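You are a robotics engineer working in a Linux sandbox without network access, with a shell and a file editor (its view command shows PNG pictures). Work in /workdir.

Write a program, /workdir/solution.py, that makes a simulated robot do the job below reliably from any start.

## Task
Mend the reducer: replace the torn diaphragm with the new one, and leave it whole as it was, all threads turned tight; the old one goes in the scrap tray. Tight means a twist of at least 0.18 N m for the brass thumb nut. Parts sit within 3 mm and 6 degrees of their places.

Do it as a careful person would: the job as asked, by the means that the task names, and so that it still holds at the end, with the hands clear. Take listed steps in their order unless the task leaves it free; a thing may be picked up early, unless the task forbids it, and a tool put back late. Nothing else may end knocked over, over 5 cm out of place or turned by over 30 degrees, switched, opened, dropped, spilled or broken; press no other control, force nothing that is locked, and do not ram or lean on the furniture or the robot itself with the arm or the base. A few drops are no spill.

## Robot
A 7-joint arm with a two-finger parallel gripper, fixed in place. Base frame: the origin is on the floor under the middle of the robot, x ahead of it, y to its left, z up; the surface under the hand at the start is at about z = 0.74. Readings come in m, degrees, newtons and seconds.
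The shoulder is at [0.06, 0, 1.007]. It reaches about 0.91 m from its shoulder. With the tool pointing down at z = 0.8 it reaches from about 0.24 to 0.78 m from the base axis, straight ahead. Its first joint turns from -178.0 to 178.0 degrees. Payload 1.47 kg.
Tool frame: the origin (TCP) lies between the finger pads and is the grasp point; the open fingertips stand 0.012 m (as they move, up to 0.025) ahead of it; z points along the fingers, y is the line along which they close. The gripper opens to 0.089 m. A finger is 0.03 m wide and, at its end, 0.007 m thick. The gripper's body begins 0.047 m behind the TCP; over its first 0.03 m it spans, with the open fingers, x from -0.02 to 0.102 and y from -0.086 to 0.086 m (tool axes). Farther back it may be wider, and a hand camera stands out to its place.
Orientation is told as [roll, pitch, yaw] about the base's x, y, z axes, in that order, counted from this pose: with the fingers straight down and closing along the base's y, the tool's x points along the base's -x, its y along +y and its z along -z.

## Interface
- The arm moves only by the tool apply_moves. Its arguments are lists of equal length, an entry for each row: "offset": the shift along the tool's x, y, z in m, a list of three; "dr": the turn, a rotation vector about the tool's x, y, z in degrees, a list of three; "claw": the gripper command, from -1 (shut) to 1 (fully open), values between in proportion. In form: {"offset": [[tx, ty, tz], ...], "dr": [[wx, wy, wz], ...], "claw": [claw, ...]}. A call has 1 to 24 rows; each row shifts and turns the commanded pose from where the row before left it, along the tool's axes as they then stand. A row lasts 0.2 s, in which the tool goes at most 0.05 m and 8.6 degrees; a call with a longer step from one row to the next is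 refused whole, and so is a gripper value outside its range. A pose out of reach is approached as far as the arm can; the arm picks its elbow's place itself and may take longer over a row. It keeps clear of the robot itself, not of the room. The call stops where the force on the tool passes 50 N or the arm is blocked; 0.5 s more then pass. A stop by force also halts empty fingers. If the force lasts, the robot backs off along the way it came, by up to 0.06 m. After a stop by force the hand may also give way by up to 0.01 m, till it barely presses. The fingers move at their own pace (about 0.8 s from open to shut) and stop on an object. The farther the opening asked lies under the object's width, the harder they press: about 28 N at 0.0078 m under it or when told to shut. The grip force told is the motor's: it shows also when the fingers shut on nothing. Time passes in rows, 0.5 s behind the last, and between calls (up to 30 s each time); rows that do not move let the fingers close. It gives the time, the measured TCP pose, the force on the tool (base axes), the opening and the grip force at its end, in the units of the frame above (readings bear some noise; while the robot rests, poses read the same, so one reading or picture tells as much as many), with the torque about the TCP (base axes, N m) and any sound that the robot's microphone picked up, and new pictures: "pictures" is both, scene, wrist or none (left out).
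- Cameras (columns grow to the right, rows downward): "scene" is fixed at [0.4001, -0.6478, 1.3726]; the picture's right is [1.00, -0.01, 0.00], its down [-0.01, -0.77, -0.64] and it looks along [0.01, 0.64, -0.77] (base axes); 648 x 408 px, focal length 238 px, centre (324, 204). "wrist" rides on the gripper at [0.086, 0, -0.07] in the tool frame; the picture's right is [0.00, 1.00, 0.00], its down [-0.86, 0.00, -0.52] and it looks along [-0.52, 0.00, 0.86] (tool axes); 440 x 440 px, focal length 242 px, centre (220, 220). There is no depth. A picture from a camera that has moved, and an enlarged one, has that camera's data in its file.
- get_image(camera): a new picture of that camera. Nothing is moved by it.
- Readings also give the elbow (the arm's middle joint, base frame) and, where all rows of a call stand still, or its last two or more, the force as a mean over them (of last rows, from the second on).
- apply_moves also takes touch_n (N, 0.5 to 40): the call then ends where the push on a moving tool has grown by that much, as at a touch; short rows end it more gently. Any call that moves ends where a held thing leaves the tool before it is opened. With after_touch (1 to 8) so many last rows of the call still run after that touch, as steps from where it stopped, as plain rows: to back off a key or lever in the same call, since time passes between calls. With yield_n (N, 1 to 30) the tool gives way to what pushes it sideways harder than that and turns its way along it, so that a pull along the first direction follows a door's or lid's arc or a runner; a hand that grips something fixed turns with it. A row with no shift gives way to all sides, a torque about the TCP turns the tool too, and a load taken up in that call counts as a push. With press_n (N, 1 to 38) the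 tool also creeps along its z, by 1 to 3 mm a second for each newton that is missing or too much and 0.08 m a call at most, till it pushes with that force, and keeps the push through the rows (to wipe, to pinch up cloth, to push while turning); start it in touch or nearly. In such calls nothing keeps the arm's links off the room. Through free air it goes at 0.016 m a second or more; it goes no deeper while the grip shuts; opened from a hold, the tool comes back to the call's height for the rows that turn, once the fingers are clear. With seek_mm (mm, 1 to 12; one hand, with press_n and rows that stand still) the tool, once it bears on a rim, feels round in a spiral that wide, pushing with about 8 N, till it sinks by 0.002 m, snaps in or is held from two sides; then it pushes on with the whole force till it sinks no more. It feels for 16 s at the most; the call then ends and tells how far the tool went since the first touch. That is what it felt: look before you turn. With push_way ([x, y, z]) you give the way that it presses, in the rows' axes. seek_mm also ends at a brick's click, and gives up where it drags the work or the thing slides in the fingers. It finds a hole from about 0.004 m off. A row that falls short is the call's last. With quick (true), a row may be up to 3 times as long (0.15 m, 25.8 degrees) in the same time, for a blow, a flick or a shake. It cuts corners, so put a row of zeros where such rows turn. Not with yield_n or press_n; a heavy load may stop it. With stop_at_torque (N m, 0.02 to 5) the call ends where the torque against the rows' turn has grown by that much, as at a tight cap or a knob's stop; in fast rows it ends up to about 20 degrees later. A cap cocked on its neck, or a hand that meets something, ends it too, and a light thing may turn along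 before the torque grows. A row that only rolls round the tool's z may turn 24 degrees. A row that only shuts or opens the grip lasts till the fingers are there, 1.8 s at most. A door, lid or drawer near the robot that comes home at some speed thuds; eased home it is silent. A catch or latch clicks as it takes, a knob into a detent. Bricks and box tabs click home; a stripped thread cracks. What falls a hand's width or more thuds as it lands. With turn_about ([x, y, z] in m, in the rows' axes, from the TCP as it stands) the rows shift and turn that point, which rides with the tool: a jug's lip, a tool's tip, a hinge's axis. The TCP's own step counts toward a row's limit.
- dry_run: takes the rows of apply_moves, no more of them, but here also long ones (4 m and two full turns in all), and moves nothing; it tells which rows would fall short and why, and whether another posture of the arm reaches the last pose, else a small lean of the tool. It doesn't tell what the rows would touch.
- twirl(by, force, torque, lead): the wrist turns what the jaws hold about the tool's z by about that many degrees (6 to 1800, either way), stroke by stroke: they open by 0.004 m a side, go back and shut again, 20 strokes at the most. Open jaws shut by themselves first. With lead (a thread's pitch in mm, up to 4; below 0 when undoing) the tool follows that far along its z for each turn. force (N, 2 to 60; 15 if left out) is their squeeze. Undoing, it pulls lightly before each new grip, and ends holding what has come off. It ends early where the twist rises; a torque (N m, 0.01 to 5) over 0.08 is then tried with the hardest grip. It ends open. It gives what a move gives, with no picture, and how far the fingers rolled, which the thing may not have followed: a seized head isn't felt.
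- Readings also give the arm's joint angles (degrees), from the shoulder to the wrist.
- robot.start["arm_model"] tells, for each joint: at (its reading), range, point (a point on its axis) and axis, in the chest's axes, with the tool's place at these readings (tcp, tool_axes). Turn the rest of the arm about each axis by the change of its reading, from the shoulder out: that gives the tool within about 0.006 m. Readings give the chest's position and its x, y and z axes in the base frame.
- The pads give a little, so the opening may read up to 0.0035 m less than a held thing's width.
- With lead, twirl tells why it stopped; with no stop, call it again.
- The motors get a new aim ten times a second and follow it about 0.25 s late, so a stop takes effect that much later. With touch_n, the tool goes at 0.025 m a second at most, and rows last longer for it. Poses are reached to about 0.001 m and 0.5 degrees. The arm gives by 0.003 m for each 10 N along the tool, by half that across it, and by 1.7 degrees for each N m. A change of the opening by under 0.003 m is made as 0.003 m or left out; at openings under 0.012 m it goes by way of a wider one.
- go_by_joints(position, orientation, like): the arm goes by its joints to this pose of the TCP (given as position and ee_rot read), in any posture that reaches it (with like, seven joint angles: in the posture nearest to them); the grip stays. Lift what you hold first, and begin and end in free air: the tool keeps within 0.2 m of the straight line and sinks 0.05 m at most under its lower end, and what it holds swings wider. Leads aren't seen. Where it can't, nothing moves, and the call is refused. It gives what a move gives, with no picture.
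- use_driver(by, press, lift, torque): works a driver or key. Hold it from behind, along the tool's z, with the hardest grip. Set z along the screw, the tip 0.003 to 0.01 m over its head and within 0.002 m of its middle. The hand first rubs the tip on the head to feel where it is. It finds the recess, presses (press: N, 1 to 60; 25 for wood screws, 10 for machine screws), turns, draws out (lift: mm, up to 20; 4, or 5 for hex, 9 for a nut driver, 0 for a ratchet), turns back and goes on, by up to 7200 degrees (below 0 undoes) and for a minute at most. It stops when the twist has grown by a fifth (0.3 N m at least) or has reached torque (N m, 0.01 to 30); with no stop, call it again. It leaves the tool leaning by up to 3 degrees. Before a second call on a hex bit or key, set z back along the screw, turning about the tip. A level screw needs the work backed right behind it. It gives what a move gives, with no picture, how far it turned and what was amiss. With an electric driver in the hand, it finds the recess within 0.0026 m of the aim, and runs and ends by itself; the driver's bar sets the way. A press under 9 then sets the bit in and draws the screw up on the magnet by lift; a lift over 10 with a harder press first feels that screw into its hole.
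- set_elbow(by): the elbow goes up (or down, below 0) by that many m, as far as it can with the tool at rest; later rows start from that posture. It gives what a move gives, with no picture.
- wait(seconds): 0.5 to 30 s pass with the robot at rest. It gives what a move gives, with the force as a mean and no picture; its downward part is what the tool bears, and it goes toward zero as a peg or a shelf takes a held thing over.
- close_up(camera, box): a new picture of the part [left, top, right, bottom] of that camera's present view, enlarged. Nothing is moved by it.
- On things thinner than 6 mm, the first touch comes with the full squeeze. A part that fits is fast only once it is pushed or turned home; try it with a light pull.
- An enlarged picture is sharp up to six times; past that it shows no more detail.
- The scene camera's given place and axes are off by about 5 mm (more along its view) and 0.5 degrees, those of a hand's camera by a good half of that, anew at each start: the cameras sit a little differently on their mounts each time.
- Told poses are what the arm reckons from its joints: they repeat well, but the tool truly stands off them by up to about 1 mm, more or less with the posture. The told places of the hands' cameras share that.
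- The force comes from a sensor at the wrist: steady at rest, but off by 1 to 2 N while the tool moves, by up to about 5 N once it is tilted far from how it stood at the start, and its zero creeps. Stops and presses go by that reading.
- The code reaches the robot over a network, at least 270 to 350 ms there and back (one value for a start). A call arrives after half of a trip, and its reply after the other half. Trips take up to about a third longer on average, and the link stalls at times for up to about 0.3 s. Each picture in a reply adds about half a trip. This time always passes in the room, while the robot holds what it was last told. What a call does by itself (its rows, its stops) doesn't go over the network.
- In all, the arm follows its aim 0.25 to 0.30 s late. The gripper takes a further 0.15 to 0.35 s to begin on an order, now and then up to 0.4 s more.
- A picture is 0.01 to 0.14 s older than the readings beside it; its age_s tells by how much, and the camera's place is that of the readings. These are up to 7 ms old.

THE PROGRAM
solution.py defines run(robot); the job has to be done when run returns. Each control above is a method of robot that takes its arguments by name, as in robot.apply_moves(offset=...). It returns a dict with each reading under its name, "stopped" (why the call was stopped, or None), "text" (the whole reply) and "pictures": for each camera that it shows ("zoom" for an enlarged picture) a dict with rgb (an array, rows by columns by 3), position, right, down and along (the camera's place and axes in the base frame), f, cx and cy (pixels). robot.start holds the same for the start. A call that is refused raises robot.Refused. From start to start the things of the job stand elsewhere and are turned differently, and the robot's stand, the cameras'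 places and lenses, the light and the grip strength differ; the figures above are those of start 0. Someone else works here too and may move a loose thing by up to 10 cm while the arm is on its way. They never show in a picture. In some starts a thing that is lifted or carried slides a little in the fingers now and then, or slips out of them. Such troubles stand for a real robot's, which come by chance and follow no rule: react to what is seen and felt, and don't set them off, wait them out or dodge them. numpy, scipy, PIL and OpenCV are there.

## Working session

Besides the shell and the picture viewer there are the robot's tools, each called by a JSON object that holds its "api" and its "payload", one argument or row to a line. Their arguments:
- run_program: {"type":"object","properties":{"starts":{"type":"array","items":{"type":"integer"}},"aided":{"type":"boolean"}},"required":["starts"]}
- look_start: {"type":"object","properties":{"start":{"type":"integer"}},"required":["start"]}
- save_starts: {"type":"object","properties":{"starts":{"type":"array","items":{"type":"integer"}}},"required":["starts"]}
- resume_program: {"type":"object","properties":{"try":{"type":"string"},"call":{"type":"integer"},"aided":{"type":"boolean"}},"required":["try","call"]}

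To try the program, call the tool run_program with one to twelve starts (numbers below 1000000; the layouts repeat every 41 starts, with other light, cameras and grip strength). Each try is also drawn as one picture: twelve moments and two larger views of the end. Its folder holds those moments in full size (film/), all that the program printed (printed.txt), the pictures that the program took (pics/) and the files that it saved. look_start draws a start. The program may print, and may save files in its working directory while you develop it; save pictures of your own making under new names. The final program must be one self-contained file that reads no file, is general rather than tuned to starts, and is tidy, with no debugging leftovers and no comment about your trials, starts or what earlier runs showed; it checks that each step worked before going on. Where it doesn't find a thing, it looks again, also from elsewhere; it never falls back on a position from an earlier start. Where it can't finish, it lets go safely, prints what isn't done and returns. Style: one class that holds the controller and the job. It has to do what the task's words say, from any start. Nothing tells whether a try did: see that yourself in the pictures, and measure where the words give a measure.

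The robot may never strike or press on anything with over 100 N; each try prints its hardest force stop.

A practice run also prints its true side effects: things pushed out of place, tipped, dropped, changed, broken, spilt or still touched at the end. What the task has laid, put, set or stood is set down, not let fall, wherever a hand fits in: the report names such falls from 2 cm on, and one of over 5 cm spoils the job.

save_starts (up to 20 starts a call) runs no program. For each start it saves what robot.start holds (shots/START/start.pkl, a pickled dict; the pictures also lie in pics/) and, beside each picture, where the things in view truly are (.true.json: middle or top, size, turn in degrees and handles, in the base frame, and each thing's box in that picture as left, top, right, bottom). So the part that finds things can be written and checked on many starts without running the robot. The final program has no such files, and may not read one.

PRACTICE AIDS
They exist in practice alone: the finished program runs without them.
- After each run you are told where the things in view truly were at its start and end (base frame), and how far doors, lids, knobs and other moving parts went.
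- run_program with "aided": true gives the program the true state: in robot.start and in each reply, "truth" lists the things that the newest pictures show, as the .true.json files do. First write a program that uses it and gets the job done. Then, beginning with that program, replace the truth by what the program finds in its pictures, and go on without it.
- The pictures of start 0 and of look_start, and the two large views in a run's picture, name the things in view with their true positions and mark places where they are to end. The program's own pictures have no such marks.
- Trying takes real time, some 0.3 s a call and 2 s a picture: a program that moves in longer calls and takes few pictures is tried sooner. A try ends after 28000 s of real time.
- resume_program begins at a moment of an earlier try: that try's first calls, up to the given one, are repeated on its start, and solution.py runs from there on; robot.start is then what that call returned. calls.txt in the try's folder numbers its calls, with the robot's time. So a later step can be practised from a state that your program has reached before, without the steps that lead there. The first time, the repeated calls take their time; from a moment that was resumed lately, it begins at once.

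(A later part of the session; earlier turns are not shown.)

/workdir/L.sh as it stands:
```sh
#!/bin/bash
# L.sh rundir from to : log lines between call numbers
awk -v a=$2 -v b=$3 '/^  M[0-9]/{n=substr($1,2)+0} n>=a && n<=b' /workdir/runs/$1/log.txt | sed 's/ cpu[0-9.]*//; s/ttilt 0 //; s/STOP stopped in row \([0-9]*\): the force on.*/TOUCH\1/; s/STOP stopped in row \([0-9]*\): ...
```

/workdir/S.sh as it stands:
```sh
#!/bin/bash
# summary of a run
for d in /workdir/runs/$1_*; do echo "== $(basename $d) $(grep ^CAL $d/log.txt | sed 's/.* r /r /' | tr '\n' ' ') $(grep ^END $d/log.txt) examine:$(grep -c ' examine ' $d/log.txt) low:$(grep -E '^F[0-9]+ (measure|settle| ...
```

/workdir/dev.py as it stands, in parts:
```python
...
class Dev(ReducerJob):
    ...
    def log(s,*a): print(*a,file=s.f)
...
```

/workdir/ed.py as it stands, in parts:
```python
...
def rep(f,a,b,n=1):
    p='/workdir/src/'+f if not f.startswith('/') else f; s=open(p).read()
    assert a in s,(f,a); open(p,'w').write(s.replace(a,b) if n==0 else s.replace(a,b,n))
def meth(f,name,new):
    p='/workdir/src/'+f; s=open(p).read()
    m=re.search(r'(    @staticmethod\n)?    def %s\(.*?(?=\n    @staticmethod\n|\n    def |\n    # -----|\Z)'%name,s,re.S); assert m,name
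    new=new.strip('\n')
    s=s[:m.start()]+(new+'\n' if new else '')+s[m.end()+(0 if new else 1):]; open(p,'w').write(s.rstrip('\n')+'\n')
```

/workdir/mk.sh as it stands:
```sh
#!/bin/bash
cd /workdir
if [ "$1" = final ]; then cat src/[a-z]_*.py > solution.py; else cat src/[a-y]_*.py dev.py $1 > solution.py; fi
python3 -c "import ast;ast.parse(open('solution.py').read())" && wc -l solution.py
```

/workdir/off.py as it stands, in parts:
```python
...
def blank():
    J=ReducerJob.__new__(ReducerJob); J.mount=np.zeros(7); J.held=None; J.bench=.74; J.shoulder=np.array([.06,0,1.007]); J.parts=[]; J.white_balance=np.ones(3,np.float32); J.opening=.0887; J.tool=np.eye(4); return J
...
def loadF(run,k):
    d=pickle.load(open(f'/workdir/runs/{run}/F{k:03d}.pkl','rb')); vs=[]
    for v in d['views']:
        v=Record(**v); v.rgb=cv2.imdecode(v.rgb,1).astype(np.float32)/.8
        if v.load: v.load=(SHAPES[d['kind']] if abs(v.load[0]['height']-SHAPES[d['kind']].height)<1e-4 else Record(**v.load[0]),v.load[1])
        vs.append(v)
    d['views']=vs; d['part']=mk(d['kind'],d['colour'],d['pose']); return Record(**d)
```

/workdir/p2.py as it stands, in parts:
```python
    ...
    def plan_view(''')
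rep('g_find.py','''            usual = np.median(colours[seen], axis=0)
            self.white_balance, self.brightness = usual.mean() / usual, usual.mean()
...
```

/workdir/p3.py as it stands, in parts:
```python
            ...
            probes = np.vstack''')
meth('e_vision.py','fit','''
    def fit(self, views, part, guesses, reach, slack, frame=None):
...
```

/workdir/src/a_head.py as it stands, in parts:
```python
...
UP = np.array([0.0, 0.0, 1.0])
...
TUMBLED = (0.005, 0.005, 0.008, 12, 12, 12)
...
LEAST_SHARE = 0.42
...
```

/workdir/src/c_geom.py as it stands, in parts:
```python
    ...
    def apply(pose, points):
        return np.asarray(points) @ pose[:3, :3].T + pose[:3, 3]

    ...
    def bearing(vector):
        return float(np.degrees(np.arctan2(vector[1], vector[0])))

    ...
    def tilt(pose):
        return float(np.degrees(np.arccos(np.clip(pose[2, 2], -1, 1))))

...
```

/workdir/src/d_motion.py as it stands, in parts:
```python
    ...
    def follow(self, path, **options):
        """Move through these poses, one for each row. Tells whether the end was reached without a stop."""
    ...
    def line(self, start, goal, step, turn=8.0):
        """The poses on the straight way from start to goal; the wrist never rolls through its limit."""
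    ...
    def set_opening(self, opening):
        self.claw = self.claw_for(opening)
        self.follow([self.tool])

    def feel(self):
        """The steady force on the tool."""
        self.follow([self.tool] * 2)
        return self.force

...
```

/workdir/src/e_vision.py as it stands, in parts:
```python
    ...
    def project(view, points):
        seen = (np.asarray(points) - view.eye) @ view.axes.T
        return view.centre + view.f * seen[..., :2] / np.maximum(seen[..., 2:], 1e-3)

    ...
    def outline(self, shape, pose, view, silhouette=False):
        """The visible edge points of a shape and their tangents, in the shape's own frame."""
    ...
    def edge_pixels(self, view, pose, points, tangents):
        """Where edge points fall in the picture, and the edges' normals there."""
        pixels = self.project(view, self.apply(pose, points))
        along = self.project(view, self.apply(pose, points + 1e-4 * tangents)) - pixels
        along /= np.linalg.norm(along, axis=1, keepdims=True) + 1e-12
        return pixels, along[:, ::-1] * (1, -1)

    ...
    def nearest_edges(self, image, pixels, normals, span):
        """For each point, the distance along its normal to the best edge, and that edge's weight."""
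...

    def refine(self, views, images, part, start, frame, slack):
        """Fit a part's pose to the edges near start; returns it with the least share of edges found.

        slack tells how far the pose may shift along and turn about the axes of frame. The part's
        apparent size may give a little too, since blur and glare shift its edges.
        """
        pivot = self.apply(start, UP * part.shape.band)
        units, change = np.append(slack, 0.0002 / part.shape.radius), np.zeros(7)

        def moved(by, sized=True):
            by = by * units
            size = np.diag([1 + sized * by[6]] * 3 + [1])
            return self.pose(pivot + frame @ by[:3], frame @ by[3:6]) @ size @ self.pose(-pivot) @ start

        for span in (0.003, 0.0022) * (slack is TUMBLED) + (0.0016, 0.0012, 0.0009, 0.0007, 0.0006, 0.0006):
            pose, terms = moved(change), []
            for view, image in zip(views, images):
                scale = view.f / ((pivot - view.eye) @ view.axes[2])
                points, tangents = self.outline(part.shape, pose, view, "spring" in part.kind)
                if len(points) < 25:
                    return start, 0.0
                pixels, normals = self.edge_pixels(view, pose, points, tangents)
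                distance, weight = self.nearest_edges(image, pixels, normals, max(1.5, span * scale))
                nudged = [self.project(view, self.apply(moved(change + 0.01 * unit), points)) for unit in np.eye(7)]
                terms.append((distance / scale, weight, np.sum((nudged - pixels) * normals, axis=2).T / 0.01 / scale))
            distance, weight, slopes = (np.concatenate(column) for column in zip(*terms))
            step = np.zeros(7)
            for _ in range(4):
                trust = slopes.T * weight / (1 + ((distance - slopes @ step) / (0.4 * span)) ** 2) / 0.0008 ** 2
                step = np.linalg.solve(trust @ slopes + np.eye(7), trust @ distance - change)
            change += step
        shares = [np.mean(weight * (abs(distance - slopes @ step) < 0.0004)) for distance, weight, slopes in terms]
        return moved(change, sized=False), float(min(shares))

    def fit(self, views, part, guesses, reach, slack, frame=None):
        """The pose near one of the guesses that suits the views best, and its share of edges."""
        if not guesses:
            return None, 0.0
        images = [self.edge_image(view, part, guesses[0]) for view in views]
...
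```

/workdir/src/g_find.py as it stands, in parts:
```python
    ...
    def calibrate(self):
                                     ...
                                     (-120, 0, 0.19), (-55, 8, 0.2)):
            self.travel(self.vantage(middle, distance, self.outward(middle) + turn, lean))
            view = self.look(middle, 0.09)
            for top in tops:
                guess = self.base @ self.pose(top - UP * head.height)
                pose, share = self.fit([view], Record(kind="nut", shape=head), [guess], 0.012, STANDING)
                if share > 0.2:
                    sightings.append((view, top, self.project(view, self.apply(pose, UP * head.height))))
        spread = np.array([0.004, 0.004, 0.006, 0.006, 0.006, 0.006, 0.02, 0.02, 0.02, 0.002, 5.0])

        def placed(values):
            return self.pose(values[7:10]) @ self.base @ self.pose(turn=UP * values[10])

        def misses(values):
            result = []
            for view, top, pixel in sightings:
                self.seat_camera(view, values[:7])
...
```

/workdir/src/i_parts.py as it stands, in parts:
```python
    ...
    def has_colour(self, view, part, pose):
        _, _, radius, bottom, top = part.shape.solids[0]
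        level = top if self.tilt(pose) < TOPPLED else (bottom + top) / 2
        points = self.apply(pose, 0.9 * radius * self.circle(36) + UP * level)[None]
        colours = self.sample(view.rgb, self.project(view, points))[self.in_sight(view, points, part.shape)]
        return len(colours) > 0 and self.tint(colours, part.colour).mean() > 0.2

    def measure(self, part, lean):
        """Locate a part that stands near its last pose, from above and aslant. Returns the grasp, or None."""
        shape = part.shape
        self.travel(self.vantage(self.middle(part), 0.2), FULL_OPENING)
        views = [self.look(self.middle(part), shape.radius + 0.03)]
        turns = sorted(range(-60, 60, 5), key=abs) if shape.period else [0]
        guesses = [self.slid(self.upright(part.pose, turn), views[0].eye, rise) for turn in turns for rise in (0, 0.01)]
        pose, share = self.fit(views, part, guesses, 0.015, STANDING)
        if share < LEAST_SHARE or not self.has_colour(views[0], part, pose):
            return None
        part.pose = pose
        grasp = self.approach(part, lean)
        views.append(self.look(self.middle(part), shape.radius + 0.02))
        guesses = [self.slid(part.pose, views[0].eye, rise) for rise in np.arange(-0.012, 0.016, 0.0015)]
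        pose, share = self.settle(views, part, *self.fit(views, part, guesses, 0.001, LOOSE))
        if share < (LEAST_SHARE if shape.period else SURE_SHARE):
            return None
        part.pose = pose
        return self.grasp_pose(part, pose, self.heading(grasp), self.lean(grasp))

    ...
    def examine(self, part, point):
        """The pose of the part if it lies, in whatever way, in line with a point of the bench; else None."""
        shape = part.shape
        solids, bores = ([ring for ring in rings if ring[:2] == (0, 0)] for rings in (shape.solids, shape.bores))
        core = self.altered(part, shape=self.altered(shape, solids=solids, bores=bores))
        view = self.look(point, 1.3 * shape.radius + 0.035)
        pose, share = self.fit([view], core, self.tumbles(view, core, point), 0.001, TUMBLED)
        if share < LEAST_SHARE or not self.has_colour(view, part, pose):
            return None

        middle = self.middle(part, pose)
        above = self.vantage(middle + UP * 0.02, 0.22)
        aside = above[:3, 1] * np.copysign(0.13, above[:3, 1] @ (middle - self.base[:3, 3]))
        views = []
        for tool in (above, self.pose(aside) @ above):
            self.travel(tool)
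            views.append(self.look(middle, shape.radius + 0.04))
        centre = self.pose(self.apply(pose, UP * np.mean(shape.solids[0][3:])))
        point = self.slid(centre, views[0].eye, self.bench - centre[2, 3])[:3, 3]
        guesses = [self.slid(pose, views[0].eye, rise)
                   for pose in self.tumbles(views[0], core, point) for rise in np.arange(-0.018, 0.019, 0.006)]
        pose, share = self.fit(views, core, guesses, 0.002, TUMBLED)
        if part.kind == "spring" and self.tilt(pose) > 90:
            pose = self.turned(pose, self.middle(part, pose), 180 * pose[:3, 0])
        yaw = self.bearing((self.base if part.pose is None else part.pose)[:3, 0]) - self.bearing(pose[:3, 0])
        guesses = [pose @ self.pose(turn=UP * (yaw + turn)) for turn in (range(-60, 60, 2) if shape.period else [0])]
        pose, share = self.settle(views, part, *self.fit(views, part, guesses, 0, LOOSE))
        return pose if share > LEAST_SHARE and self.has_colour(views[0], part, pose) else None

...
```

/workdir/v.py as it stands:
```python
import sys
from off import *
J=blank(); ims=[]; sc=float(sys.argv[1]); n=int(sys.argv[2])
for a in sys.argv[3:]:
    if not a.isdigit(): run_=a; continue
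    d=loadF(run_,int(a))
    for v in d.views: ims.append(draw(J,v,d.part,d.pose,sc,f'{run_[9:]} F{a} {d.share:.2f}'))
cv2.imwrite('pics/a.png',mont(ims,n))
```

```bash
cd /workdir && c(){ sed 's/ cpu[0-9.]*//; s/ttilt 0 //; s/, /,/g' | cut -c1-130; }; for s in 10 14 7 15; do echo == $s; grep -E "^(F|STEP|SET)" runs/020_start$s/log.txt | grep -B2 -A1 " examine " | grep -v calibrate| c; done; grep -E "^F(59|60|90|91) " runs/020_start14/log.txt | c;  grep -E "^F(96|97) " runs/020_start7/log.txt | c
```

```text
== 10
STEP locate new diaphragm call 22 t 37.0
F22 examine diaphragm sh 0.53 p[607.8,184.1,740.0] tilt 17.1 ERR [7.9,2.7,0.7] yaw -25.8 z[0.74,0.762]
F23 examine diaphragm sh 0.50 p[608.1,183.6,741.1] tilt 2.4 ERR [4.4,2.7,0.6] yaw -24.2 z[0.74,0.762]
F24 examine diaphragm sh 0.63 p[608.2,183.2,739.1] tilt 0.4 ERR [-0.3,-0.3,-0.8] yaw -0.7 z[0.74,0.762]
F25 settle diaphragm sh 0.62 p[608.2,183.3,739.0] tilt 0.0 ERR [-0.3,-0.2,-1.0] yaw -0.7 z[0.74,0.762]
--
F82 measure diaphragm sh 0.43 p[660.2,-0.1,808.4] tilt 0.0 ERR [2.0,0.6,10.4] yaw -6.2 z[0.798,0.82]
F83 measure diaphragm sh 0.38 p[660.3,-0.2,799.3] tilt 3.1 ERR [2.7,0.5,1.6] yaw -5.9 z[0.798,0.82]
F84 examine diaphragm sh 0.60 p[659.6,0.3,799.7] tilt 2.5 ERR [0.0,0.8,1.1] yaw 0.1 z[0.798,0.82]
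F85 examine diaphragm sh 0.57 p[659.3,0.4,799.4] tilt 2.4 ERR [-0.2,0.9,0.8] yaw -0.4 z[0.798,0.82]
F86 examine diaphragm sh 0.47 p[659.3,0.1,798.2] tilt 0.8 ERR [-0.2,0.1,0.2] yaw -0.5 z[0.798,0.82]
F87 settle diaphragm sh 0.48 p[659.2,0.1,797.6] tilt 0.0 ERR [-0.1,0.3,-0.4] yaw -0.5 z[0.798,0.82]
== 14
STEP locate new diaphragm call 22 t 36.1
F22 examine diaphragm sh 0.62 p[542.2,168.3,741.9] tilt 0.2 ERR [1.1,-3.1,1.9] yaw -8.7 z[0.74,0.762]
F23 examine diaphragm sh 0.53 p[541.8,168.0,742.3] tilt 0.9 ERR [0.3,-3.6,2.4] yaw -9.6 z[0.74,0.762]
F24 examine diaphragm sh 0.57 p[541.9,168.0,742.3] tilt 0.5 ERR [1.0,-1.7,2.4] yaw -0.8 z[0.74,0.762]
F25 settle diaphragm sh 0.54 p[541.9,168.0,742.2] tilt 0.0 ERR [1.1,-1.7,2.2] yaw -0.8 z[0.74,0.762]
--
F59 measure seat with spring sh 0.67 p[416.3,133.1,742.0] tilt 1.5 ERR [1.0,-1.1,2.5] z[0.74,0.755]
F60 settle seat with spring sh 0.36 p[416.5,133.4,742.1] tilt 0.0 ERR [1.2,-1.1,2.6] z[0.74,0.755]
F61 examine seat with spring sh 1.00 p[416.1,134.8,742.4] tilt 0.6 ERR [1.3,0.4,2.9] z[0.74,0.755]
F62 examine seat with spring sh 0.78 p[415.6,133.8,740.7] tilt 0.8 ERR [0.6,-0.3,1.2] z[0.74,0.755]
F63 examine seat with spring sh 0.75 p[415.6,134.0,741.4] tilt 0.6 ERR [0.6,-0.2,1.9] z[0.74,0.755]
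F64 settle seat with spring sh 0.68 p[415.7,134.2,741.7] tilt 0.0 ERR [0.7,-0.1,2.2] z[0.74,0.755]
--
F90 measure seat with spring sh 0.71 p[415.8,133.6,741.6] tilt 1.0 ERR [0.7,-0.6,2.1] z[0.74,0.755]
F91 settle seat with spring sh 0.45 p[416.0,133.8,741.7] tilt 0.0 ERR [0.9,-0.6,2.2] z[0.74,0.755]
F92 examine seat with spring sh 1.00 p[415.7,134.8,741.8] tilt 0.6 ERR [1.0,0.4,2.3] z[0.74,0.755]
F93 examine seat with spring sh 0.77 p[415.3,134.0,741.2] tilt 0.8 ERR [0.4,-0.0,1.7] z[0.74,0.755]
F94 examine seat with spring sh 0.60 p[415.3,134.4,742.1] tilt 0.4 ERR [0.4,0.2,2.6] z[0.74,0.755]
F95 settle seat with spring sh 0.65 p[415.4,134.4,742.2] tilt 0.0 ERR [0.5,0.2,2.7] z[0.74,0.755]
== 7
STEP locate new diaphragm call 22 t 39.6
F22 examine diaphragm sh 0.56 p[545.4,360.7,741.3] tilt 0.6 ERR [0.9,-7.3,1.2] yaw 29.2 z[0.74,0.762]
F23 examine diaphragm sh 0.50 p[545.1,360.7,739.9] tilt 0.6 ERR [0.6,-7.2,-0.0] yaw 28.8 z[0.74,0.762]
F24 examine diaphragm sh 0.68 p[545.1,360.7,740.0] tilt 0.4 ERR [-0.4,-0.9,0.1] yaw 0.3 z[0.74,0.762]
F25 settle diaphragm sh 0.67 p[545.1,360.7,740.0] tilt 0.0 ERR [-0.4,-0.9,0.0] yaw 0.3 z[0.74,0.762]
--
F96 measure cover sh 0.96 p[466.0,154.5,739.8] tilt 0.0 ERR [-0.4,-0.3,0.3] yaw 0.3 z[0.74,0.795]
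F97 measure cover sh 0.05 p[467.7,154.4,748.5] tilt 3.0 ERR [-55.9,-35.2,9.5] yaw 1.5 z[0.74,0.795]
F98 examine cover sh 0.86 p[506.0,208.1,740.3] tilt 0.4 ERR [0.1,0.1,0.7] yaw 1.1 z[0.74,0.795]
F99 examine cover sh 0.93 p[506.2,207.9,741.2] tilt 0.3 ERR [0.1,0.0,1.6] yaw 2.1 z[0.74,0.795]
F100 examine cover sh 0.85 p[506.2,207.9,740.9] tilt 0.4 ERR [-0.1,-0.4,1.3] yaw 0.3 z[0.74,0.795]
F101 settle cover sh 0.80 p[506.2,207.8,740.9] tilt 0.0 ERR [-0.1,-0.3,1.4] yaw 0.3 z[0.74,0.795]
== 15
STEP locate new diaphragm call 22 t 37.8
F22 examine diaphragm sh 0.64 p[266.1,461.1,739.6] tilt 0.3 ERR [-8.8,-9.8,-0.3] yaw -60.0 z[0.74,0.762]
F23 examine diaphragm sh 0.42 p[266.9,461.1,739.4] tilt 0.3 ERR [-5.8,11.0,-0.6] yaw 59.6 z[0.74,0.762]
F24 examine diaphragm sh 0.65 p[266.8,461.1,739.5] tilt 0.3 ERR [-0.6,-0.6,-0.6] yaw -0.0 z[0.74,0.762]
F25 settle diaphragm sh 0.64 p[266.8,461.1,739.4] tilt 0.0 ERR [-0.7,-0.5,-0.6] yaw -0.0 z[0.74,0.762]
--
F73 settle diaphragm sh 0.69 p[266.8,461.2,739.0] tilt 0.0 ERR [-0.6,-0.5,-1.0] yaw -0.0 z[0.74,0.762]
SETBACK the new diaphragm slipped out of the fingers call 397
F74 examine diaphragm sh 0.55 p[319.9,480.7,739.4] tilt 1.9 ERR [-6.9,-10.8,-1.0] yaw -53.9 z[0.74,0.762]
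F75 examine diaphragm sh 0.42 p[319.9,480.6,739.3] tilt 0.3 ERR [-7.4,-10.5,-0.7] yaw -54.3 z[0.74,0.762]
F76 examine diaphragm sh 0.65 p[319.8,480.6,739.5] tilt 0.2 ERR [-0.7,-0.8,-0.5] yaw 0.1 z[0.74,0.762]
F77 settle diaphragm sh 0.64 p[319.8,480.6,739.5] tilt 0.0 ERR [-0.7,-0.7,-0.5] yaw 0.1 z[0.74,0.762]
SETBACK the new diaphragm slipped out of the fingers call 412
F78 examine diaphragm sh 0.57 p[356.4,527.1,751.0] tilt 5.8 ERR [-5.1,-10.6,-1.9] yaw -50.4 ttilt 13 z[0.739,0.789]
F79 examine diaphragm sh 0.52 p[356.5,527.1,751.0] tilt 13.1 ERR [-6.8,-8.5,0.2] yaw -49.4 ttilt 13 z[0.739,0.789]
F80 examine diaphragm sh 0.58 p[356.8,527.1,749.3] tilt 12.8 ERR [-0.9,-0.6,-1.2] yaw -0.1 ttilt 13 z[0.739,0.789]
F81 check_grip diaphragm sh 0.61 p[466.8,537.2,824.4] tilt 1.0 ERR [-0.1,0.4,0.6] yaw 1.1 z[0.823,0.846] band [1.0,0.5,15.3] d [0.
F59 measure seat with spring sh 0.67 p[416.3,133.1,742.0] tilt 1.5 ERR [1.0,-1.1,2.5] z[0.74,0.755]
F60 settle seat with spring sh 0.36 p[416.5,133.4,742.1] tilt 0.0 ERR [1.2,-1.1,2.6] z[0.74,0.755]
F90 measure seat with spring sh 0.71 p[415.8,133.6,741.6] tilt 1.0 ERR [0.7,-0.6,2.1] z[0.74,0.755]
F91 settle seat with spring sh 0.45 p[416.0,133.8,741.7] tilt 0.0 ERR [0.9,-0.6,2.2] z[0.74,0.755]
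F96 measure cover sh 0.96 p[466.0,154.5,739.8] tilt 0.0 ERR [-0.4,-0.3,0.3] yaw 0.3 z[0.74,0.795]
F97 measure cover sh 0.05 p[467.7,154.4,748.5] tilt 3.0 ERR [-55.9,-35.2,9.5] yaw 1.5 z[0.74,0.795]
```

```bash
cd /workdir && grep -h ^CAL runs/020_*/log.txt; grep -E "^F.* settle" runs/020_start14/log.txt | sed 's/ cpu[0-9.]*//; s/ttilt 0 //; s/, /,/g' | cut -c1-100 | head -14;  python3 v.py 0.8 4 020_start10 83 87 020_start14 60 25
```

```text
CAL True [-1.7, -3.0, 5.2] [0.0, -0.0, -0.1] 0.2 base [660.1, -0.4, 739.6] r 0.600
CAL True [-1.5, -1.9, 0.5] [0.0, -0.2, -0.0] 0.0 base [660.8, -1.5, 742.5] r 0.601
CAL True [2.1, -2.5, -4.7] [0.0, 0.1, -0.0] -0.0 base [466.7, 536.8, 739.6] r 0.673
CAL True [1.9, 0.2, -0.0] [-0.1, 0.2, -0.0] 0.1 base [466.5, -466.6, 739.0] r 0.619
CAL True [-2.9, -2.2, -7.7] [-0.2, -0.0, -0.0] 0.1 base [709.7, 0.0, 739.7] r 0.650
CAL True [-1.8, -0.2, -2.3] [-0.2, -0.0, -0.0] -0.1 base [659.7, 199.2, 739.8] r 0.632
F25 settle diaphragm sh 0.54 p[541.9,168.0,742.2] tilt 0.0 ERR [1.1,-1.7,2.2] yaw -0.8 z[0.74,0.762]
F28 settle nut sh 0.76 p[720.9,-1.4,807.9] tilt 0.0 ERR [0.9,-1.4,3.4] z[0.805,0.83]
F32 settle nut sh 0.88 p[494.9,-111.0,742.3] tilt 0.0 ERR [1.2,-0.8,2.8] z[0.74,0.765]
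F35 settle nut sh 0.78 p[630.8,50.5,807.2] tilt 0.0 ERR [1.0,-1.4,2.7] z[0.805,0.83]
F39 settle nut sh 0.89 p[546.4,-165.8,742.5] tilt 0.0 ERR [0.9,-1.5,3.0] z[0.74,0.765]
F42 settle nut sh 0.79 p[630.8,-53.5,807.1] tilt 0.0 ERR [1.3,-1.2,2.6] z[0.805,0.83]
F46 settle nut sh 0.81 p[420.5,-116.0,741.7] tilt 0.0 ERR [0.8,-0.8,2.2] z[0.74,0.765]
F49 settle cover sh 0.68 p[660.8,-1.5,803.4] tilt 0.0 ERR [0.6,-1.6,2.9] yaw -0.3 z[0.8,0.855]
F53 settle cover sh 0.79 p[461.2,4.1,742.4] tilt 0.0 ERR [1.0,-1.0,2.9] yaw -0.4 z[0.74,0.795]
F56 settle seat with spring sh 0.86 p[661.3,-1.5,803.2] tilt 0.0 ERR [1.3,-1.5,1.7] z[0.801,0.816]
F60 settle seat with spring sh 0.36 p[416.5,133.4,742.1] tilt 0.0 ERR [1.2,-1.1,2.6] z[0.74,0.755]
F64 settle seat with spring sh 0.68 p[415.7,134.2,741.7] tilt 0.0 ERR [0.7,-0.1,2.2] z[0.74,0.755]
F67 settle diaphragm sh 0.61 p[661.1,-1.6,800.7] tilt 0.0 ERR [0.9,-1.7,2.7] yaw -0.1 z[0.798,0.82]
F74 settle diaphragm sh 0.67 p[685.9,-209.8,747.1] tilt 0.0 ERR [1.6,-1.3,3.1] yaw 0.1 z[0.744,0.766
```

View /workdir/pics/a.png

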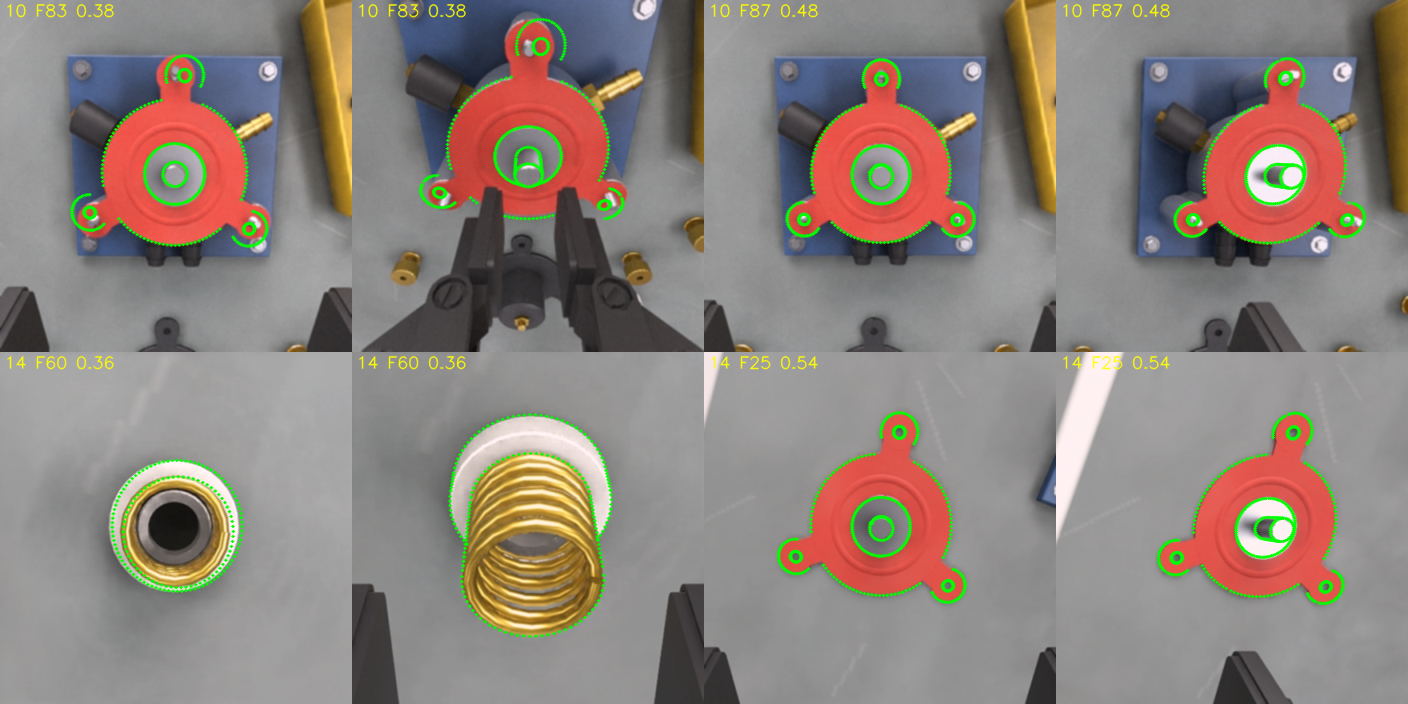

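```bash
cd /workdir && cat > e9.py <<'EOF'
from ed import *
meth('e_vision.py','refine','''
    def refine(self, views, images, part, start, frame, slack):
        """Fit a part's pose to the edges near start; returns it with the least share of edges found.

        slack tells how far the pose may shift along and turn about the axes of frame. The part's
        apparent size may give a little too, since blur and glare shift its edges, and so may the
        place of an earlier view, since the arm's errors change with its posture.
        """
        pivot = self.apply(start, UP * part.shape.band)
        units, change = np.append(slack, 0.0002 / part.shape.radius), np.zeros(9)

        def moved(by, sized=True):
            by = by * units
            size = np.diag([1 + sized * by[6]] * 3 + [1])
            return self.pose(pivot + frame @ by[:3], frame @ by[3:6]) @ size @ self.pose(-pivot) @ start

        for span in (0.003, 0.0022) * (slack is TUMBLED) + (0.0016, 0.0012, 0.0009, 0.0007, 0.0006, 0.0006):
            pose, nudged, terms = moved(change[:7]), [moved(change[:7] + 0.01 * unit) for unit in np.eye(7)], []
            for view, image in zip(views, images):
                scale, drift = view.f / ((pivot - view.eye) @ view.axes[2]), 0.0003 * (view is not views[-1])
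                points, tangents = self.outline(part.shape, pose, view, "spring" in part.kind)
                if len(points) < 25:
                    return start, 0.0
                pixels, normals = self.edge_pixels(view, pose, points, tangents)
                distance, weight = self.nearest_edges(image, pixels + drift * scale * change[7:], normals,
                                                      max(1.5, span * scale))
                shifts = [self.project(view, self.apply(other, points)) - pixels for other in nudged]
                slopes = np.column_stack([np.sum(shifts * normals, axis=2).T / 0.01 / scale, drift * normals])
                terms.append((distance / scale, weight, slopes))
            distance, weight, slopes = (np.concatenate(column) for column in zip(*terms))
            step = np.zeros(9)
            for _ in range(4):
                trust = slopes.T * weight / (1 + ((distance - slopes @ step) / (0.4 * span)) ** 2) / 0.0008 ** 2
                step = np.linalg.solve(trust @ slopes + np.eye(9), trust @ distance - change)
            change += step
        shares = [np.mean(weight * (abs(distance - slopes @ step) < 0.0004)) for distance, weight, slopes in terms]
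        return moved(change[:7], sized=False), float(min(shares))
''')
rep('i_parts.py','sorted(range(-60, 60, 5), key=abs)','range(-60, 60, 2)')
rep('i_parts.py','''        if share < LEAST_SHARE or not self.has_colour(view, part, pose):
            return None

        middle''','''        if share < 0.8 * LEAST_SHARE or not self.has_colour(view, part, pose):
            return None

        middle''')
rep('g_find.py','0.02, 0.02, 0.02, 0.002, 5.0','0.02, 0.02, 0.02, 0.001, 5.0')
EOF
python3 e9.py; cat > t6.py <<'EOF'
from off import *
import re,sys,time
J=blank()
for run,ks in (('020_start14',(25,28,35,49,59,60,64,90,91,67)),('020_start10',(82,86,87,25)),('020_start15',(23,24,80))):
    for k in ks:
        d=loadF(run,k); p=d.part; t=time.time()
        if k==82: d.guesses=[g@J.pose(turn=UP*a) for g in d.guesses[:2] for a in range(-60,60,2)]
        pose,sh=J.fit(d.views,p,d.guesses,d.reach,TUMBLED if d.slack==TUMBLED else d.slack,d.frame)
        print(run,k,d.who,d.kind,'%.2f'%sh,np.round(pose[:3,3]*1000,1),'%.1f %.1f'%(J.tilt(pose),J.bearing(pose[:3,0])),'| old %.2f'%d.share,np.round(d.pose[:3,3]*1000,1),'%.1fs'%(time.time()-t))
EOF
python3 t6.py
cat > pd.py <<'EOF'


class Dropper(Dev):
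    def carry(s,goal):
        if not hasattr(s,'rng'): s.rng=np.random.default_rng(int(abs(s.base[1,3])*1e5)+SEED); s.drops=0
        if s.rng.random()<P.get(s.held.kind,.3) and s.drops<6:
            corners = [s.tool, *map(s.hover, [s.tool] + s.line(s.tool, goal, 0.005, 2.6))]
            path = [tool for a, b in zip(corners, corners[1:]) for tool in s.line(a, b, 0.0051, 2.7)][2:-1:3]
            if len(path)>3:
                w=np.array([(t@s.in_hand)[2,3]-s.bench for t in path]).clip(.002); k=s.rng.choice(len(path),p=w/w.sum())
                s.drops+=1; s.follow(path[:k+1]); c=s.claw; s.set_opening(s.opening+.008); s.feel(); s.claw=c; s.follow([s.tool]); s.log('DROP failed')
        super().carry(goal)
SEED=1; P={'nut':.25,'cover':.4,'seat with spring':.5,'diaphragm':.3}
Dev=Dropper
EOF
./mk.sh pd.py
```

```text
020_start14 25 settle diaphragm 0.70 [541.5 167.8 742.1] 0.0 8.2 | old 0.54 [541.9 168.  742.2] 0.1s
020_start14 28 settle nut 0.84 [720.9  -1.4 807.8] 0.0 -0.3 | old 0.76 [720.9  -1.4 807.9] 0.1s
020_start14 35 settle nut 0.80 [630.8  50.6 807.1] 0.0 -0.3 | old 0.78 [630.8  50.5 807.2] 0.1s
020_start14 49 settle cover 0.68 [660.8  -1.4 803.4] 0.0 -0.4 | old 0.68 [660.8  -1.5 803.4] 0.1s
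020_start14 59 measure seat with spring 1.00 [416.3 133.3 742. ] 0.5 20.9 | old 0.67 [416.3 133.1 742. ] 0.3s
020_start14 60 settle seat with spring 0.99 [416.5 133.4 742.1] 0.0 20.9 | old 0.36 [416.5 133.4 742.1] 0.1s
020_start14 64 settle seat with spring 0.91 [415.7 134.1 741.7] 0.0 20.9 | old 0.68 [415.7 134.2 741.7] 0.1s
020_start14 90 measure seat with spring 0.99 [415.9 133.7 741.6] 0.5 21.0 | old 0.71 [415.8 133.6 741.6] 0.3s
020_start14 91 settle seat with spring 0.99 [416.1 133.8 741.7] 0.0 20.9 | old 0.45 [416.  133.8 741.7] 0.1s
020_start14 67 settle diaphragm 0.61 [661.   -1.5 800.6] 0.0 -0.1 | old 0.61 [661.1  -1.6 800.7] 0.1s
020_start10 82 measure diaphragm 0.44 [660.2  -0.1 808.5] 0.0 -6.3 | old 0.43 [660.2  -0.1 808.4] 3.5s
020_start10 86 examine diaphragm 0.51 [659.    0.2 798.4] 1.1 -0.6 | old 0.47 [659.3   0.1 798.2] 0.4s
020_start10 87 settle diaphragm 0.56 [659.    0.3 797.8] 0.0 -0.5 | old 0.48 [659.2   0.1 797.6] 0.1s
020_start10 25 settle diaphragm 0.62 [607.9 183.2 739.1] 0.0 24.3 | old 0.62 [608.2 183.3 739. ] 0.1s
020_start15 23 examine diaphragm 0.25 [266.6 461.2 741.3] 2.1 -2.1 | old 0.42 [266.9 461.1 739.4] 1.2s
020_start15 24 examine diaphragm 0.65 [266.9 461.  739.4] 0.3 60.0 | old 0.65 [266.8 461.1 739.5] 0.3s
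020_start15 80 examine diaphragm 0.59 [356.7 527.  749.5] 12.8 49.8 | old 0.58 [356.8 527.1 749.3] 0.3s
1564 solution.py
```

```bash
cd /workdir && n=$(grep "STEP refit new" runs/020_start10/log.txt | awk '{print $6}'); ./L.sh 020_start10 $((n+5)) $((n+22)) 140; sed -i 's/for rise in (0, 0.01)\]/for rise in (-0.01, 0, 0.01)]/; s/turns = range(-60, 60, 2) if/turns = range(-60, 60, 3) if/' src/i_parts.py; ./mk.sh pd.py
```

```text
M331 t724 travel<approach p[.608,.1835,.8023] r[.0,.2,-161.3] F[.8,.9,.2] Mz.01 w.0228 g0 j[11,-8,5]  
F72 measure diaphragm sh .64 p[608.5,183.5,739.1] tilt .3 ERR [.1,-.1,-.8] yaw -.6 z[.74,.762]
F73 settle diaphragm sh .62 p[608.4,183.5,739.2] tilt .0 ERR [.0,-.0,-.8] yaw -.6 z[.74,.762]
M333 t728 reach_down<pick p[.6087,.1835,.7692] r[.0,.2,-161.3] F[.8,.9,.9] Mz.02 w.0228 g0 j[10,-9,5]  
M334 t730 grip<pick p[.6087,.1834,.7692] r[.0,.2,-161.4] F[.8,.7,.7] Mz.00 w.0133 g6 j[10,-9,5]  
M335 t734 carry<insert p[.6604,-.0013,.8512] r[-.1,.0,174.0] F[.8,.9,-.1] Mz.00 w.0122 g4 j[3,-2,7]  
M336 t735 carry<insert p[.6608,-.0,.8533] r[-.1,.1,174.0] F[.7,.7,.0] Mz.01 w.0122 g4 j[3,-2,7]  
F74 check_grip diaphragm sh .65 p[660.9,.3,824.8] tilt .9 ERR [.3,-1.2,.7] yaw -.8 z[.824,.846] band [-.1,-.2,15.5] d [.1,-.2,-1.5] rot [-.1
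F75 check_grip diaphragm sh .77 p[660.2,.5,823.0] tilt .8 ERR [-.1,-.7,-1.0] yaw -.8 z[.824,.846] band [-.5,-.5,17.3] d [-.3,-.2,1.8] rot [-
F76 check_grip diaphragm sh .61 p[660.2,.8,823.0] tilt .8 ERR [-.0,-.2,-.9] yaw -1.2 z[.824,.846] band [-.5,-.7,17.3] d [-.1,-.2,-.0] rot [.
F77 check_grip diaphragm sh .53 p[660.3,1.8,823.1] tilt 1.2 ERR [.1,.9,-.7] yaw -2.0 z[.824,.846] band [-.5,-1.5,17.2] d [-.1,-1.0,-.1] rot 
M338 t738 insert<refit p[.6599,-.0009,.8518] r[-.4,.7,174.0] F[.7,.8,.0] Mz.00 w.0122 g4 j[3,-2,7]  
M339 t739 insert<refit p[.6601,-.0009,.8471] r[-.4,.7,174.0] F[1.0,1.0,.1] Mz.02 w.0122 g4 j[3,-2,7]  
F78 check_grip diaphragm sh .56 p[660.2,-1.1,818.2] tilt .5 ERR [-.3,-1.6,.1] yaw -.6 ttilt 1 z[.817,.841] band [-.1,.3,15.9] d [.3,.8,-1.4]
F79 check_grip diaphragm sh .74 p[660.1,-.7,817.7] tilt .5 ERR [-.4,-1.0,-.4] yaw -.9 ttilt 1 z[.817,.841] band [-.3,.0,16.4] d [-.2,-.3,.5]
F80 check_grip diaphragm sh .54 p[659.4,-.7,816.1] tilt .8 ERR [-.9,-.8,-1.8] yaw -.9 ttilt 1 z[.817,.841] band [-.8,.0,18.0] d [-.5,.0,1.6]
F81 check_grip diaphragm sh .47 p[659.9,-2.0,817.0] tilt .3 ERR [-.6,-2.0,-1.1] yaw .4 ttilt 1 z[.817,.841] band [-.3,1.2,17.1] d [-.0,1.2,.
M341 t743 insert<refit p[.6605,-.0009,.8434] r[-.4,.7,173.5] F[1.0,.8,.1] Mz.02 w.0122 g4 j[3,-2,7]  
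M342 t745 lower<insert p[.6603,-.0011,.8406] r[-.4,.7,173.5] F[.8,.6,.2] Mz.02 w.0122 g3 j[3,-2,7]  
M343 t748 lower<insert p[.6605,-.0008,.8394] r[-.4,.7,173.5] F[-.5,.9,3.8] Mz.02 w.0122 g3 j[3,-2,7]  
M344 t749 release<insert p[.6604,-.0008,.8373] r[.1,.5,173.5] F[.8,.8,.6] Mz.01 w.0228 g0 j[3,-2,8]  
M345 t750 travel<measure p[.6606,-.0011,.8921] r[-.1,.3,173.5] F[.7,.8,.4] Mz.00 w.0228 g0 j[3,-1,7]  
M346 t752 travel<measure p[.6152,-.0008,.9252] r[.0,20.1,-179.8] F[.9,.9,.4] Mz-.05 w.0885 g0 j[4,0,0]  
F82 measure diaphragm sh .43 p[660.2,-.1,808.4] tilt .0 ERR [2.0,.6,10.4] yaw -6.2 z[.798,.82]
M348 t756 travel<approach p[.661,.0001,.8912] r[.0,-.1,179.7] F[.8,1.0,.4] Mz.01 w.0224 g0 j[4,-2,1]  
1564 solution.py
```

{"api": "run_program", "payload": {
  "starts": [18,19,20,21],
  "aided": true
}}

```text
start 18: the program ran to its end; ended at 573 s after 272 calls; force stops 0; side effects: none; picture: runs/021_start18/film.png
truly, at the start (base frame, m): diaphragm middle [0.506, 0.409, 0.751], turned 93.0 degrees; reducer cover middle [0.673, 0.2, 0.827], turned -90.0 degrees; brass thumb nut middle [0.72, 0.2, 0.817], turned -90.0 degrees; brass thumb nut middle [0.63, 0.252, 0.817], turned -90.0 degrees; brass thumb nut middle [0.63, 0.148, 0.817], turned -90.0 degrees; torn diaphragm middle [0.673, 0.2, 0.809], turned -90.0 degrees; scrap top [0.712, 0.008, 0.744], turned -87.0 degrees; nozzle set box middle [0.415, -0.44, 0.757], turned 3.0 degrees; brown carton left top flap middle [0.625, -0.455, 0.748], turned to 0.0 degrees (shut 90.0, open 0.0); fuel switch box middle [0.415, -0.54, 0.755], turned -5.0 degrees; carton leaflet middle [0.795, -0.226, 0.873], turned 0.0 degrees
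truly, at the end (base frame, m): diaphragm middle [0.506, 0.409, 0.751], turned 93.0 degrees; reducer cover middle [0.673, 0.2, 0.827], turned -90.0 degrees; brass thumb nut middle [0.532, 0.044, 0.752], turned 107.0 degrees; brass thumb nut middle [0.427, 0.277, 0.753], turned -158.0 degrees; brass thumb nut middle [0.63, 0.148, 0.817], turned -90.0 degrees; scrap top [0.712, 0.008, 0.744], turned -87.0 degrees; scrap tray middle [0.712, 0.008, 0.757], turned -87.0 degrees; reducer leaflet middle [0.974, 0.278, 0.873], turned -99.0 degrees
truly, parts that move: brown carton left top flap turns from 90 (shut) to 0 (open) degrees: 0 at the start, 0 to 0 on the way, 0 at the end
Trying again: the left thumb nut slipped out of the fingers.
Stopped: the left thumb nut does not stay where it is put. Not done: take off the left thumb nut, take off the right thumb nut, take off the cover, take off the spring seat, take off the spring, scrap the torn diaphragm, fit the new diaphragm, fit the spring seat, fit the spring, fit the cover, screw on the far thumb nut, screw on the left thumb nut, screw on the right thumb nut, tighten the far thumb nut, tighten the left thumb nut, tighten the right thumb nut.

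start 19: the program ran to its end; ended at 1494 s after 692 calls; force stops 0; side effects: none; picture: runs/021_start19/film.png
truly, at the start (base frame, m): diaphragm middle [0.606, 0.417, 0.751], turned -102.0 degrees; reducer cover middle [0.673, 0.2, 0.827], turned -90.0 degrees; brass thumb nut middle [0.72, 0.2, 0.817], turned -90.0 degrees; brass thumb nut middle [0.63, 0.252, 0.817], turned -90.0 degrees; brass thumb nut middle [0.63, 0.148, 0.817], turned -90.0 degrees; torn diaphragm middle [0.673, 0.2, 0.809], turned -90.0 degrees; scrap top [0.704, 0.01, 0.744], turned -80.0 degrees
truly, at the end (base frame, m): diaphragm middle [0.674, 0.2, 0.809], turned -90.0 degrees; spring seat middle [0.465, 0.003, 0.759], turned -70.0 degrees; reducer spring middle [0.311, 0.021, 0.754], turned -92.0 degrees; reducer cover middle [0.479, 0.154, 0.767], turned -90.0 degrees; brass thumb nut middle [0.524, 0.044, 0.752], turned 140.0 degrees; brass thumb nut middle [0.475, 0.279, 0.752], turned 137.0 degrees; brass thumb nut middle [0.485, 0.354, 0.752], turned 152.0 degrees; torn diaphragm middle [0.718, -0.005, 0.755], turned -107.0 degrees; scrap top [0.704, 0.01, 0.744], turned -80.0 degrees; scrap tray middle [0.704, 0.01, 0.757], turned -80.0 degrees; reducer leaflet middle [1.024, 0.115, 0.873], turned -80.0 degrees
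truly, parts that move: brown carton left top flap turns from 90 (shut) to 0 (open) degrees: 0 at the start, 0 to 0 on the way, 0 at the end; brown carton left wall turns from 90 (shut) to 0 (open) degrees: 2 at the start, 2 to 2 on the way, 2 at the end
Trying again: the left thumb nut slipped out of the fingers.
Trying again: the arm was stopped on its way.
Trying again: the spring seat slipped out of the fingers.
Trying again: the spring seat slipped out of the fingers.
Trying again: the fingers missed the spring seat.
Trying again: the spring seat slipped out of the fingers.
Stopped: the spring seat slipped out of the fingers. Not done: fit the spring seat, fit the spring, fit the cover, screw on the far thumb nut, screw on the left thumb nut, screw on the right thumb nut, tighten the far thumb nut, tighten the left thumb nut, tighten the right thumb nut.

start 20: the program ran to its end; ended at 1841 s after 834 calls; force stops 0; side effects: none; picture: runs/021_start20/film.png
truly, at the start (base frame, m): diaphragm middle [0.79, 0.251, 0.751], turned -42.0 degrees; reducer cover middle [0.723, 0.0, 0.827], turned -90.0 degrees; brass thumb nut middle [0.77, 0.0, 0.817], turned -90.0 degrees; brass thumb nut middle [0.68, 0.052, 0.817], turned -90.0 degrees; brass thumb nut middle [0.68, -0.052, 0.817], turned -90.0 degrees; scrap top [0.704, -0.192, 0.744], turned -84.0 degrees
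truly, at the end (base frame, m): diaphragm middle [0.723, -0.001, 0.809], turned -90.0 degrees; spring seat middle [0.576, -0.2, 0.747], turned 31.0 degrees; reducer spring middle [0.56, 0.027, 0.754], turned 29.0 degrees; reducer cover middle [0.523, 0.0, 0.767], turned -90.0 degrees; brass thumb nut middle [0.546, 0.12, 0.752], turned 104.0 degrees; brass thumb nut middle [0.545, -0.121, 0.752], turned 118.0 degrees; brass thumb nut middle [0.6, 0.17, 0.752], turned 153.0 degrees; torn diaphragm middle [0.714, -0.208, 0.755], turned -107.0 degrees; scrap top [0.704, -0.192, 0.744], turned -84.0 degrees; scrap tray middle [0.704, -0.192, 0.757], turned -84.0 degrees; reducer leaflet middle [1.036, -0.018, 0.873], turned -92.0 degrees; temperature sensor middle [0.69, 0.384, 0.765], turned -90.0 degrees
truly, parts that move: brown carton front top flap turns from 90 (shut) to 0 (open) degrees: 0 at the start, 0 to 0 on the way, 0 at the end; brown carton left top flap turns from 90 (shut) to 0 (open) degrees: 0 at the start, 0 to 0 on the way, 0 at the end
Trying again: something is in the way of the new diaphragm.
Trying again: the spring seat slipped out of the fingers.
Trying again: the spring seat slipped out of the fingers.
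Trying again: the spring seat slipped out of the fingers.
Trying again: the spring seat slipped out of the fingers.
Trying again: the spring seat slipped out of the fingers.
Stopped: the spring seat does not stay where it is put. Not done: fit the spring seat, fit the spring, fit the cover, screw on the far thumb nut, screw on the left thumb nut, screw on the right thumb nut, tighten the far thumb nut, tighten the left thumb nut, tighten the right thumb nut.

start 21: the program ran to its end; ended at 1424 s after 653 calls; force stops 0; side effects: none; picture: runs/021_start21/film.png
truly, at the start (base frame, m): diaphragm middle [0.707, 0.235, 0.751], turned -169.0 degrees; reducer cover middle [0.673, 0.0, 0.827], turned -90.0 degrees; brass thumb nut middle [0.72, 0.0, 0.817], turned -90.0 degrees; brass thumb nut middle [0.63, 0.052, 0.817], turned -90.0 degrees; brass thumb nut middle [0.63, -0.052, 0.817], turned -90.0 degrees; torn diaphragm middle [0.673, 0.0, 0.809], turned -90.0 degrees; scrap top [0.745, -0.202, 0.744], turned -95.0 degrees
truly, at the end (base frame, m): diaphragm middle [0.707, 0.235, 0.751], turned -169.0 degrees; spring seat middle [0.523, 0.207, 0.747], turned -77.0 degrees; reducer spring middle [0.592, 0.163, 0.754], turned -126.0 degrees; reducer cover middle [0.473, -0.005, 0.767], turned -90.0 degrees; brass thumb nut middle [0.493, 0.113, 0.752], turned -94.0 degrees; brass thumb nut middle [0.495, -0.125, 0.752], turned 48.0 degrees; brass thumb nut middle [0.549, -0.169, 0.752], turned 115.0 degrees; torn diaphragm middle [0.673, -0.001, 0.809], turned -90.0 degrees; scrap top [0.745, -0.202, 0.744], turned -95.0 degrees; scrap tray middle [0.745, -0.202, 0.757], turned -95.0 degrees; reducer leaflet middle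 [0.985, -0.023, 0.873], turned -93.0 degrees; temperature sensor middle [0.64, 0.384, 0.765], turned -90.0 degrees
Trying again: the far thumb nut slipped out of the fingers.
Trying again: the left thumb nut slipped out of the fingers.
Trying again: the spring seat slipped out of the fingers.
Trying again: the spring seat slipped out of the fingers.
Trying again: the spring seat slipped out of the fingers.
Trying again: the spring seat slipped out of the fingers.
Stopped: the spring seat does not stay where it is put. Not done: take off the spring seat, take off the spring, scrap the torn diaphragm, fit the new diaphragm, fit the spring seat, fit the spring, fit the cover, screw on the far thumb nut, screw on the left thumb nut, screw on the right thumb nut, tighten the far thumb nut, tighten the left thumb nut, tighten the right thumb nut.
```

```bash
cd /workdir; ./S.sh 021
```

```text
== 021_start18 r 0.632  END t 572.5 examine:9 low:F53 
SLIP left thumb nut at [-103.2, 66.5, 24.6] ERR [-42.9, -41.2, 25.1] ttilt 180 z[0.74, 0.765]
SETBACK the left thumb nut slipped out of the fingers call 161
SETBACK the left thumb nut does not stay where it is put call 270
== 021_start19 r 0.633  END t 1493.4 examine:93 low:F30 F160 F161 F169 F170 F178 F179 F187 F188 
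SLIP left thumb nut at [-30.5, 52.3, 91.4] ERR [-0.3, -0.0, 21.3] ttilt 0 z[0.81, 0.835]
SETBACK the left thumb nut slipped out of the fingers call 207
DROP failed
SETBACK the arm was stopped on its way call 438
SLIP spring seat at [-302.2, -181.1, 127.8] ERR [-205.7, -80.9, 128.6] ttilt 0 z[0.74, 0.755]
NOCOLOUR spring seat
SLIP spring seat at [-111.4, -93.3, 68.5] ERR [8.3, -5.6, 54.5] ttilt 0 z[0.74, 0.755]
SETBACK the spring seat slipped out of the fingers call 585
SETBACK the fingers missed the spring seat call 616
SLIP spring seat at [-74.5, -130.4, 68.0] ERR [0.8, -1.8, 53.9] ttilt 0 z[0.74, 0.755]
SETBACK the spring seat slipped out of the fingers call 652
SLIP spring seat at [-154.1, -153.4, 74.2] ERR [16.7, 58.6, 49.3] ttilt 90 z[0.733, 0.784]
SETBACK the spring seat slipped out of the fingers call 688
== 021_start20 r 0.650  END t 1841.0 examine:67 low:F108 F109 F110 F117 F118 F119 F126 F127 F128 F147 F159 F160 
DROP failed
NOCOLOUR new diaphragm
NOCOLOUR new diaphragm
SETBACK something is in the way of the new diaphragm call 413
SLIP spring seat at [-106.5, 54.0, 33.1] ERR [-11.6, 14.4, 34.0] ttilt 0 z[0.74, 0.755]
SETBACK the spring seat slipped out of the fingers call 464
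SLIP spring seat at [-238.2, 124.0, 43.6] ERR [-34.1, -14.7, 32.5] ttilt 0 z[0.74, 0.755]
SETBACK the spring seat slipped out of the fingers call 500
SLIP spring seat at [-180.6, -63.7, 70.0] 
SETBACK the spring seat slipped out of the fingers call 546
SLIP spring seat at [-142.3, -206.4, 43.8] ERR [11.7, -21.8, 18.7] ttilt 90 z[0.735, 0.781]
SETBACK the spring seat slipped out of the fingers call 644
SLIP spring seat at [-254.1, 128.3, 70.5] ERR [-52.7, -18.5, 56.7] ttilt 0 z[0.74, 0.755]
SETBACK the spring seat slipped out of the fingers call 699
SETBACK the spring seat does not stay where it is put call 832
== 021_start21 r 0.600  END t 1423.9 examine:60 low:
SLIP far thumb nut at [-60.8, 62.1, 96.7] ERR [-0.4, 32.5, 32.2] ttilt 0 z[0.805, 0.83]
SETBACK the far thumb nut slipped out of the fingers call 93
SLIP left thumb nut at [-80.6, -17.3, 64.5] ERR [25.0, 56.3, 0.0] ttilt 0 z[0.805, 0.83]
SETBACK the left thumb nut slipped out of the fingers call 204
DROP failed
SLIP spring seat at [-68.6, 103.6, 29.1] ERR [-45.5, 9.7, 29.7] ttilt 0 z[0.74, 0.755]
SETBACK the spring seat slipped out of the fingers call 383
SLIP spring seat at [-149.9, 189.1, 68.6] 
SETBACK the spring seat slipped out of the fingers call 441
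SLIP spring seat at [-239.4, -129.7, 67.0] ERR [-65.7, -8.1, 54.5] ttilt 0 z[0.74, 0.755]
SETBACK the spring seat slipped out of the fingers call 512
SLIP spring seat at [-201.8, -176.4, 68.6] ERR [-0.8, 5.3, 54.1] ttilt 0 z[0.74, 0.755]
SETBACK the spring seat slipped out of the fingers call 536
SETBACK the spring seat does not stay where it is put call 651
```

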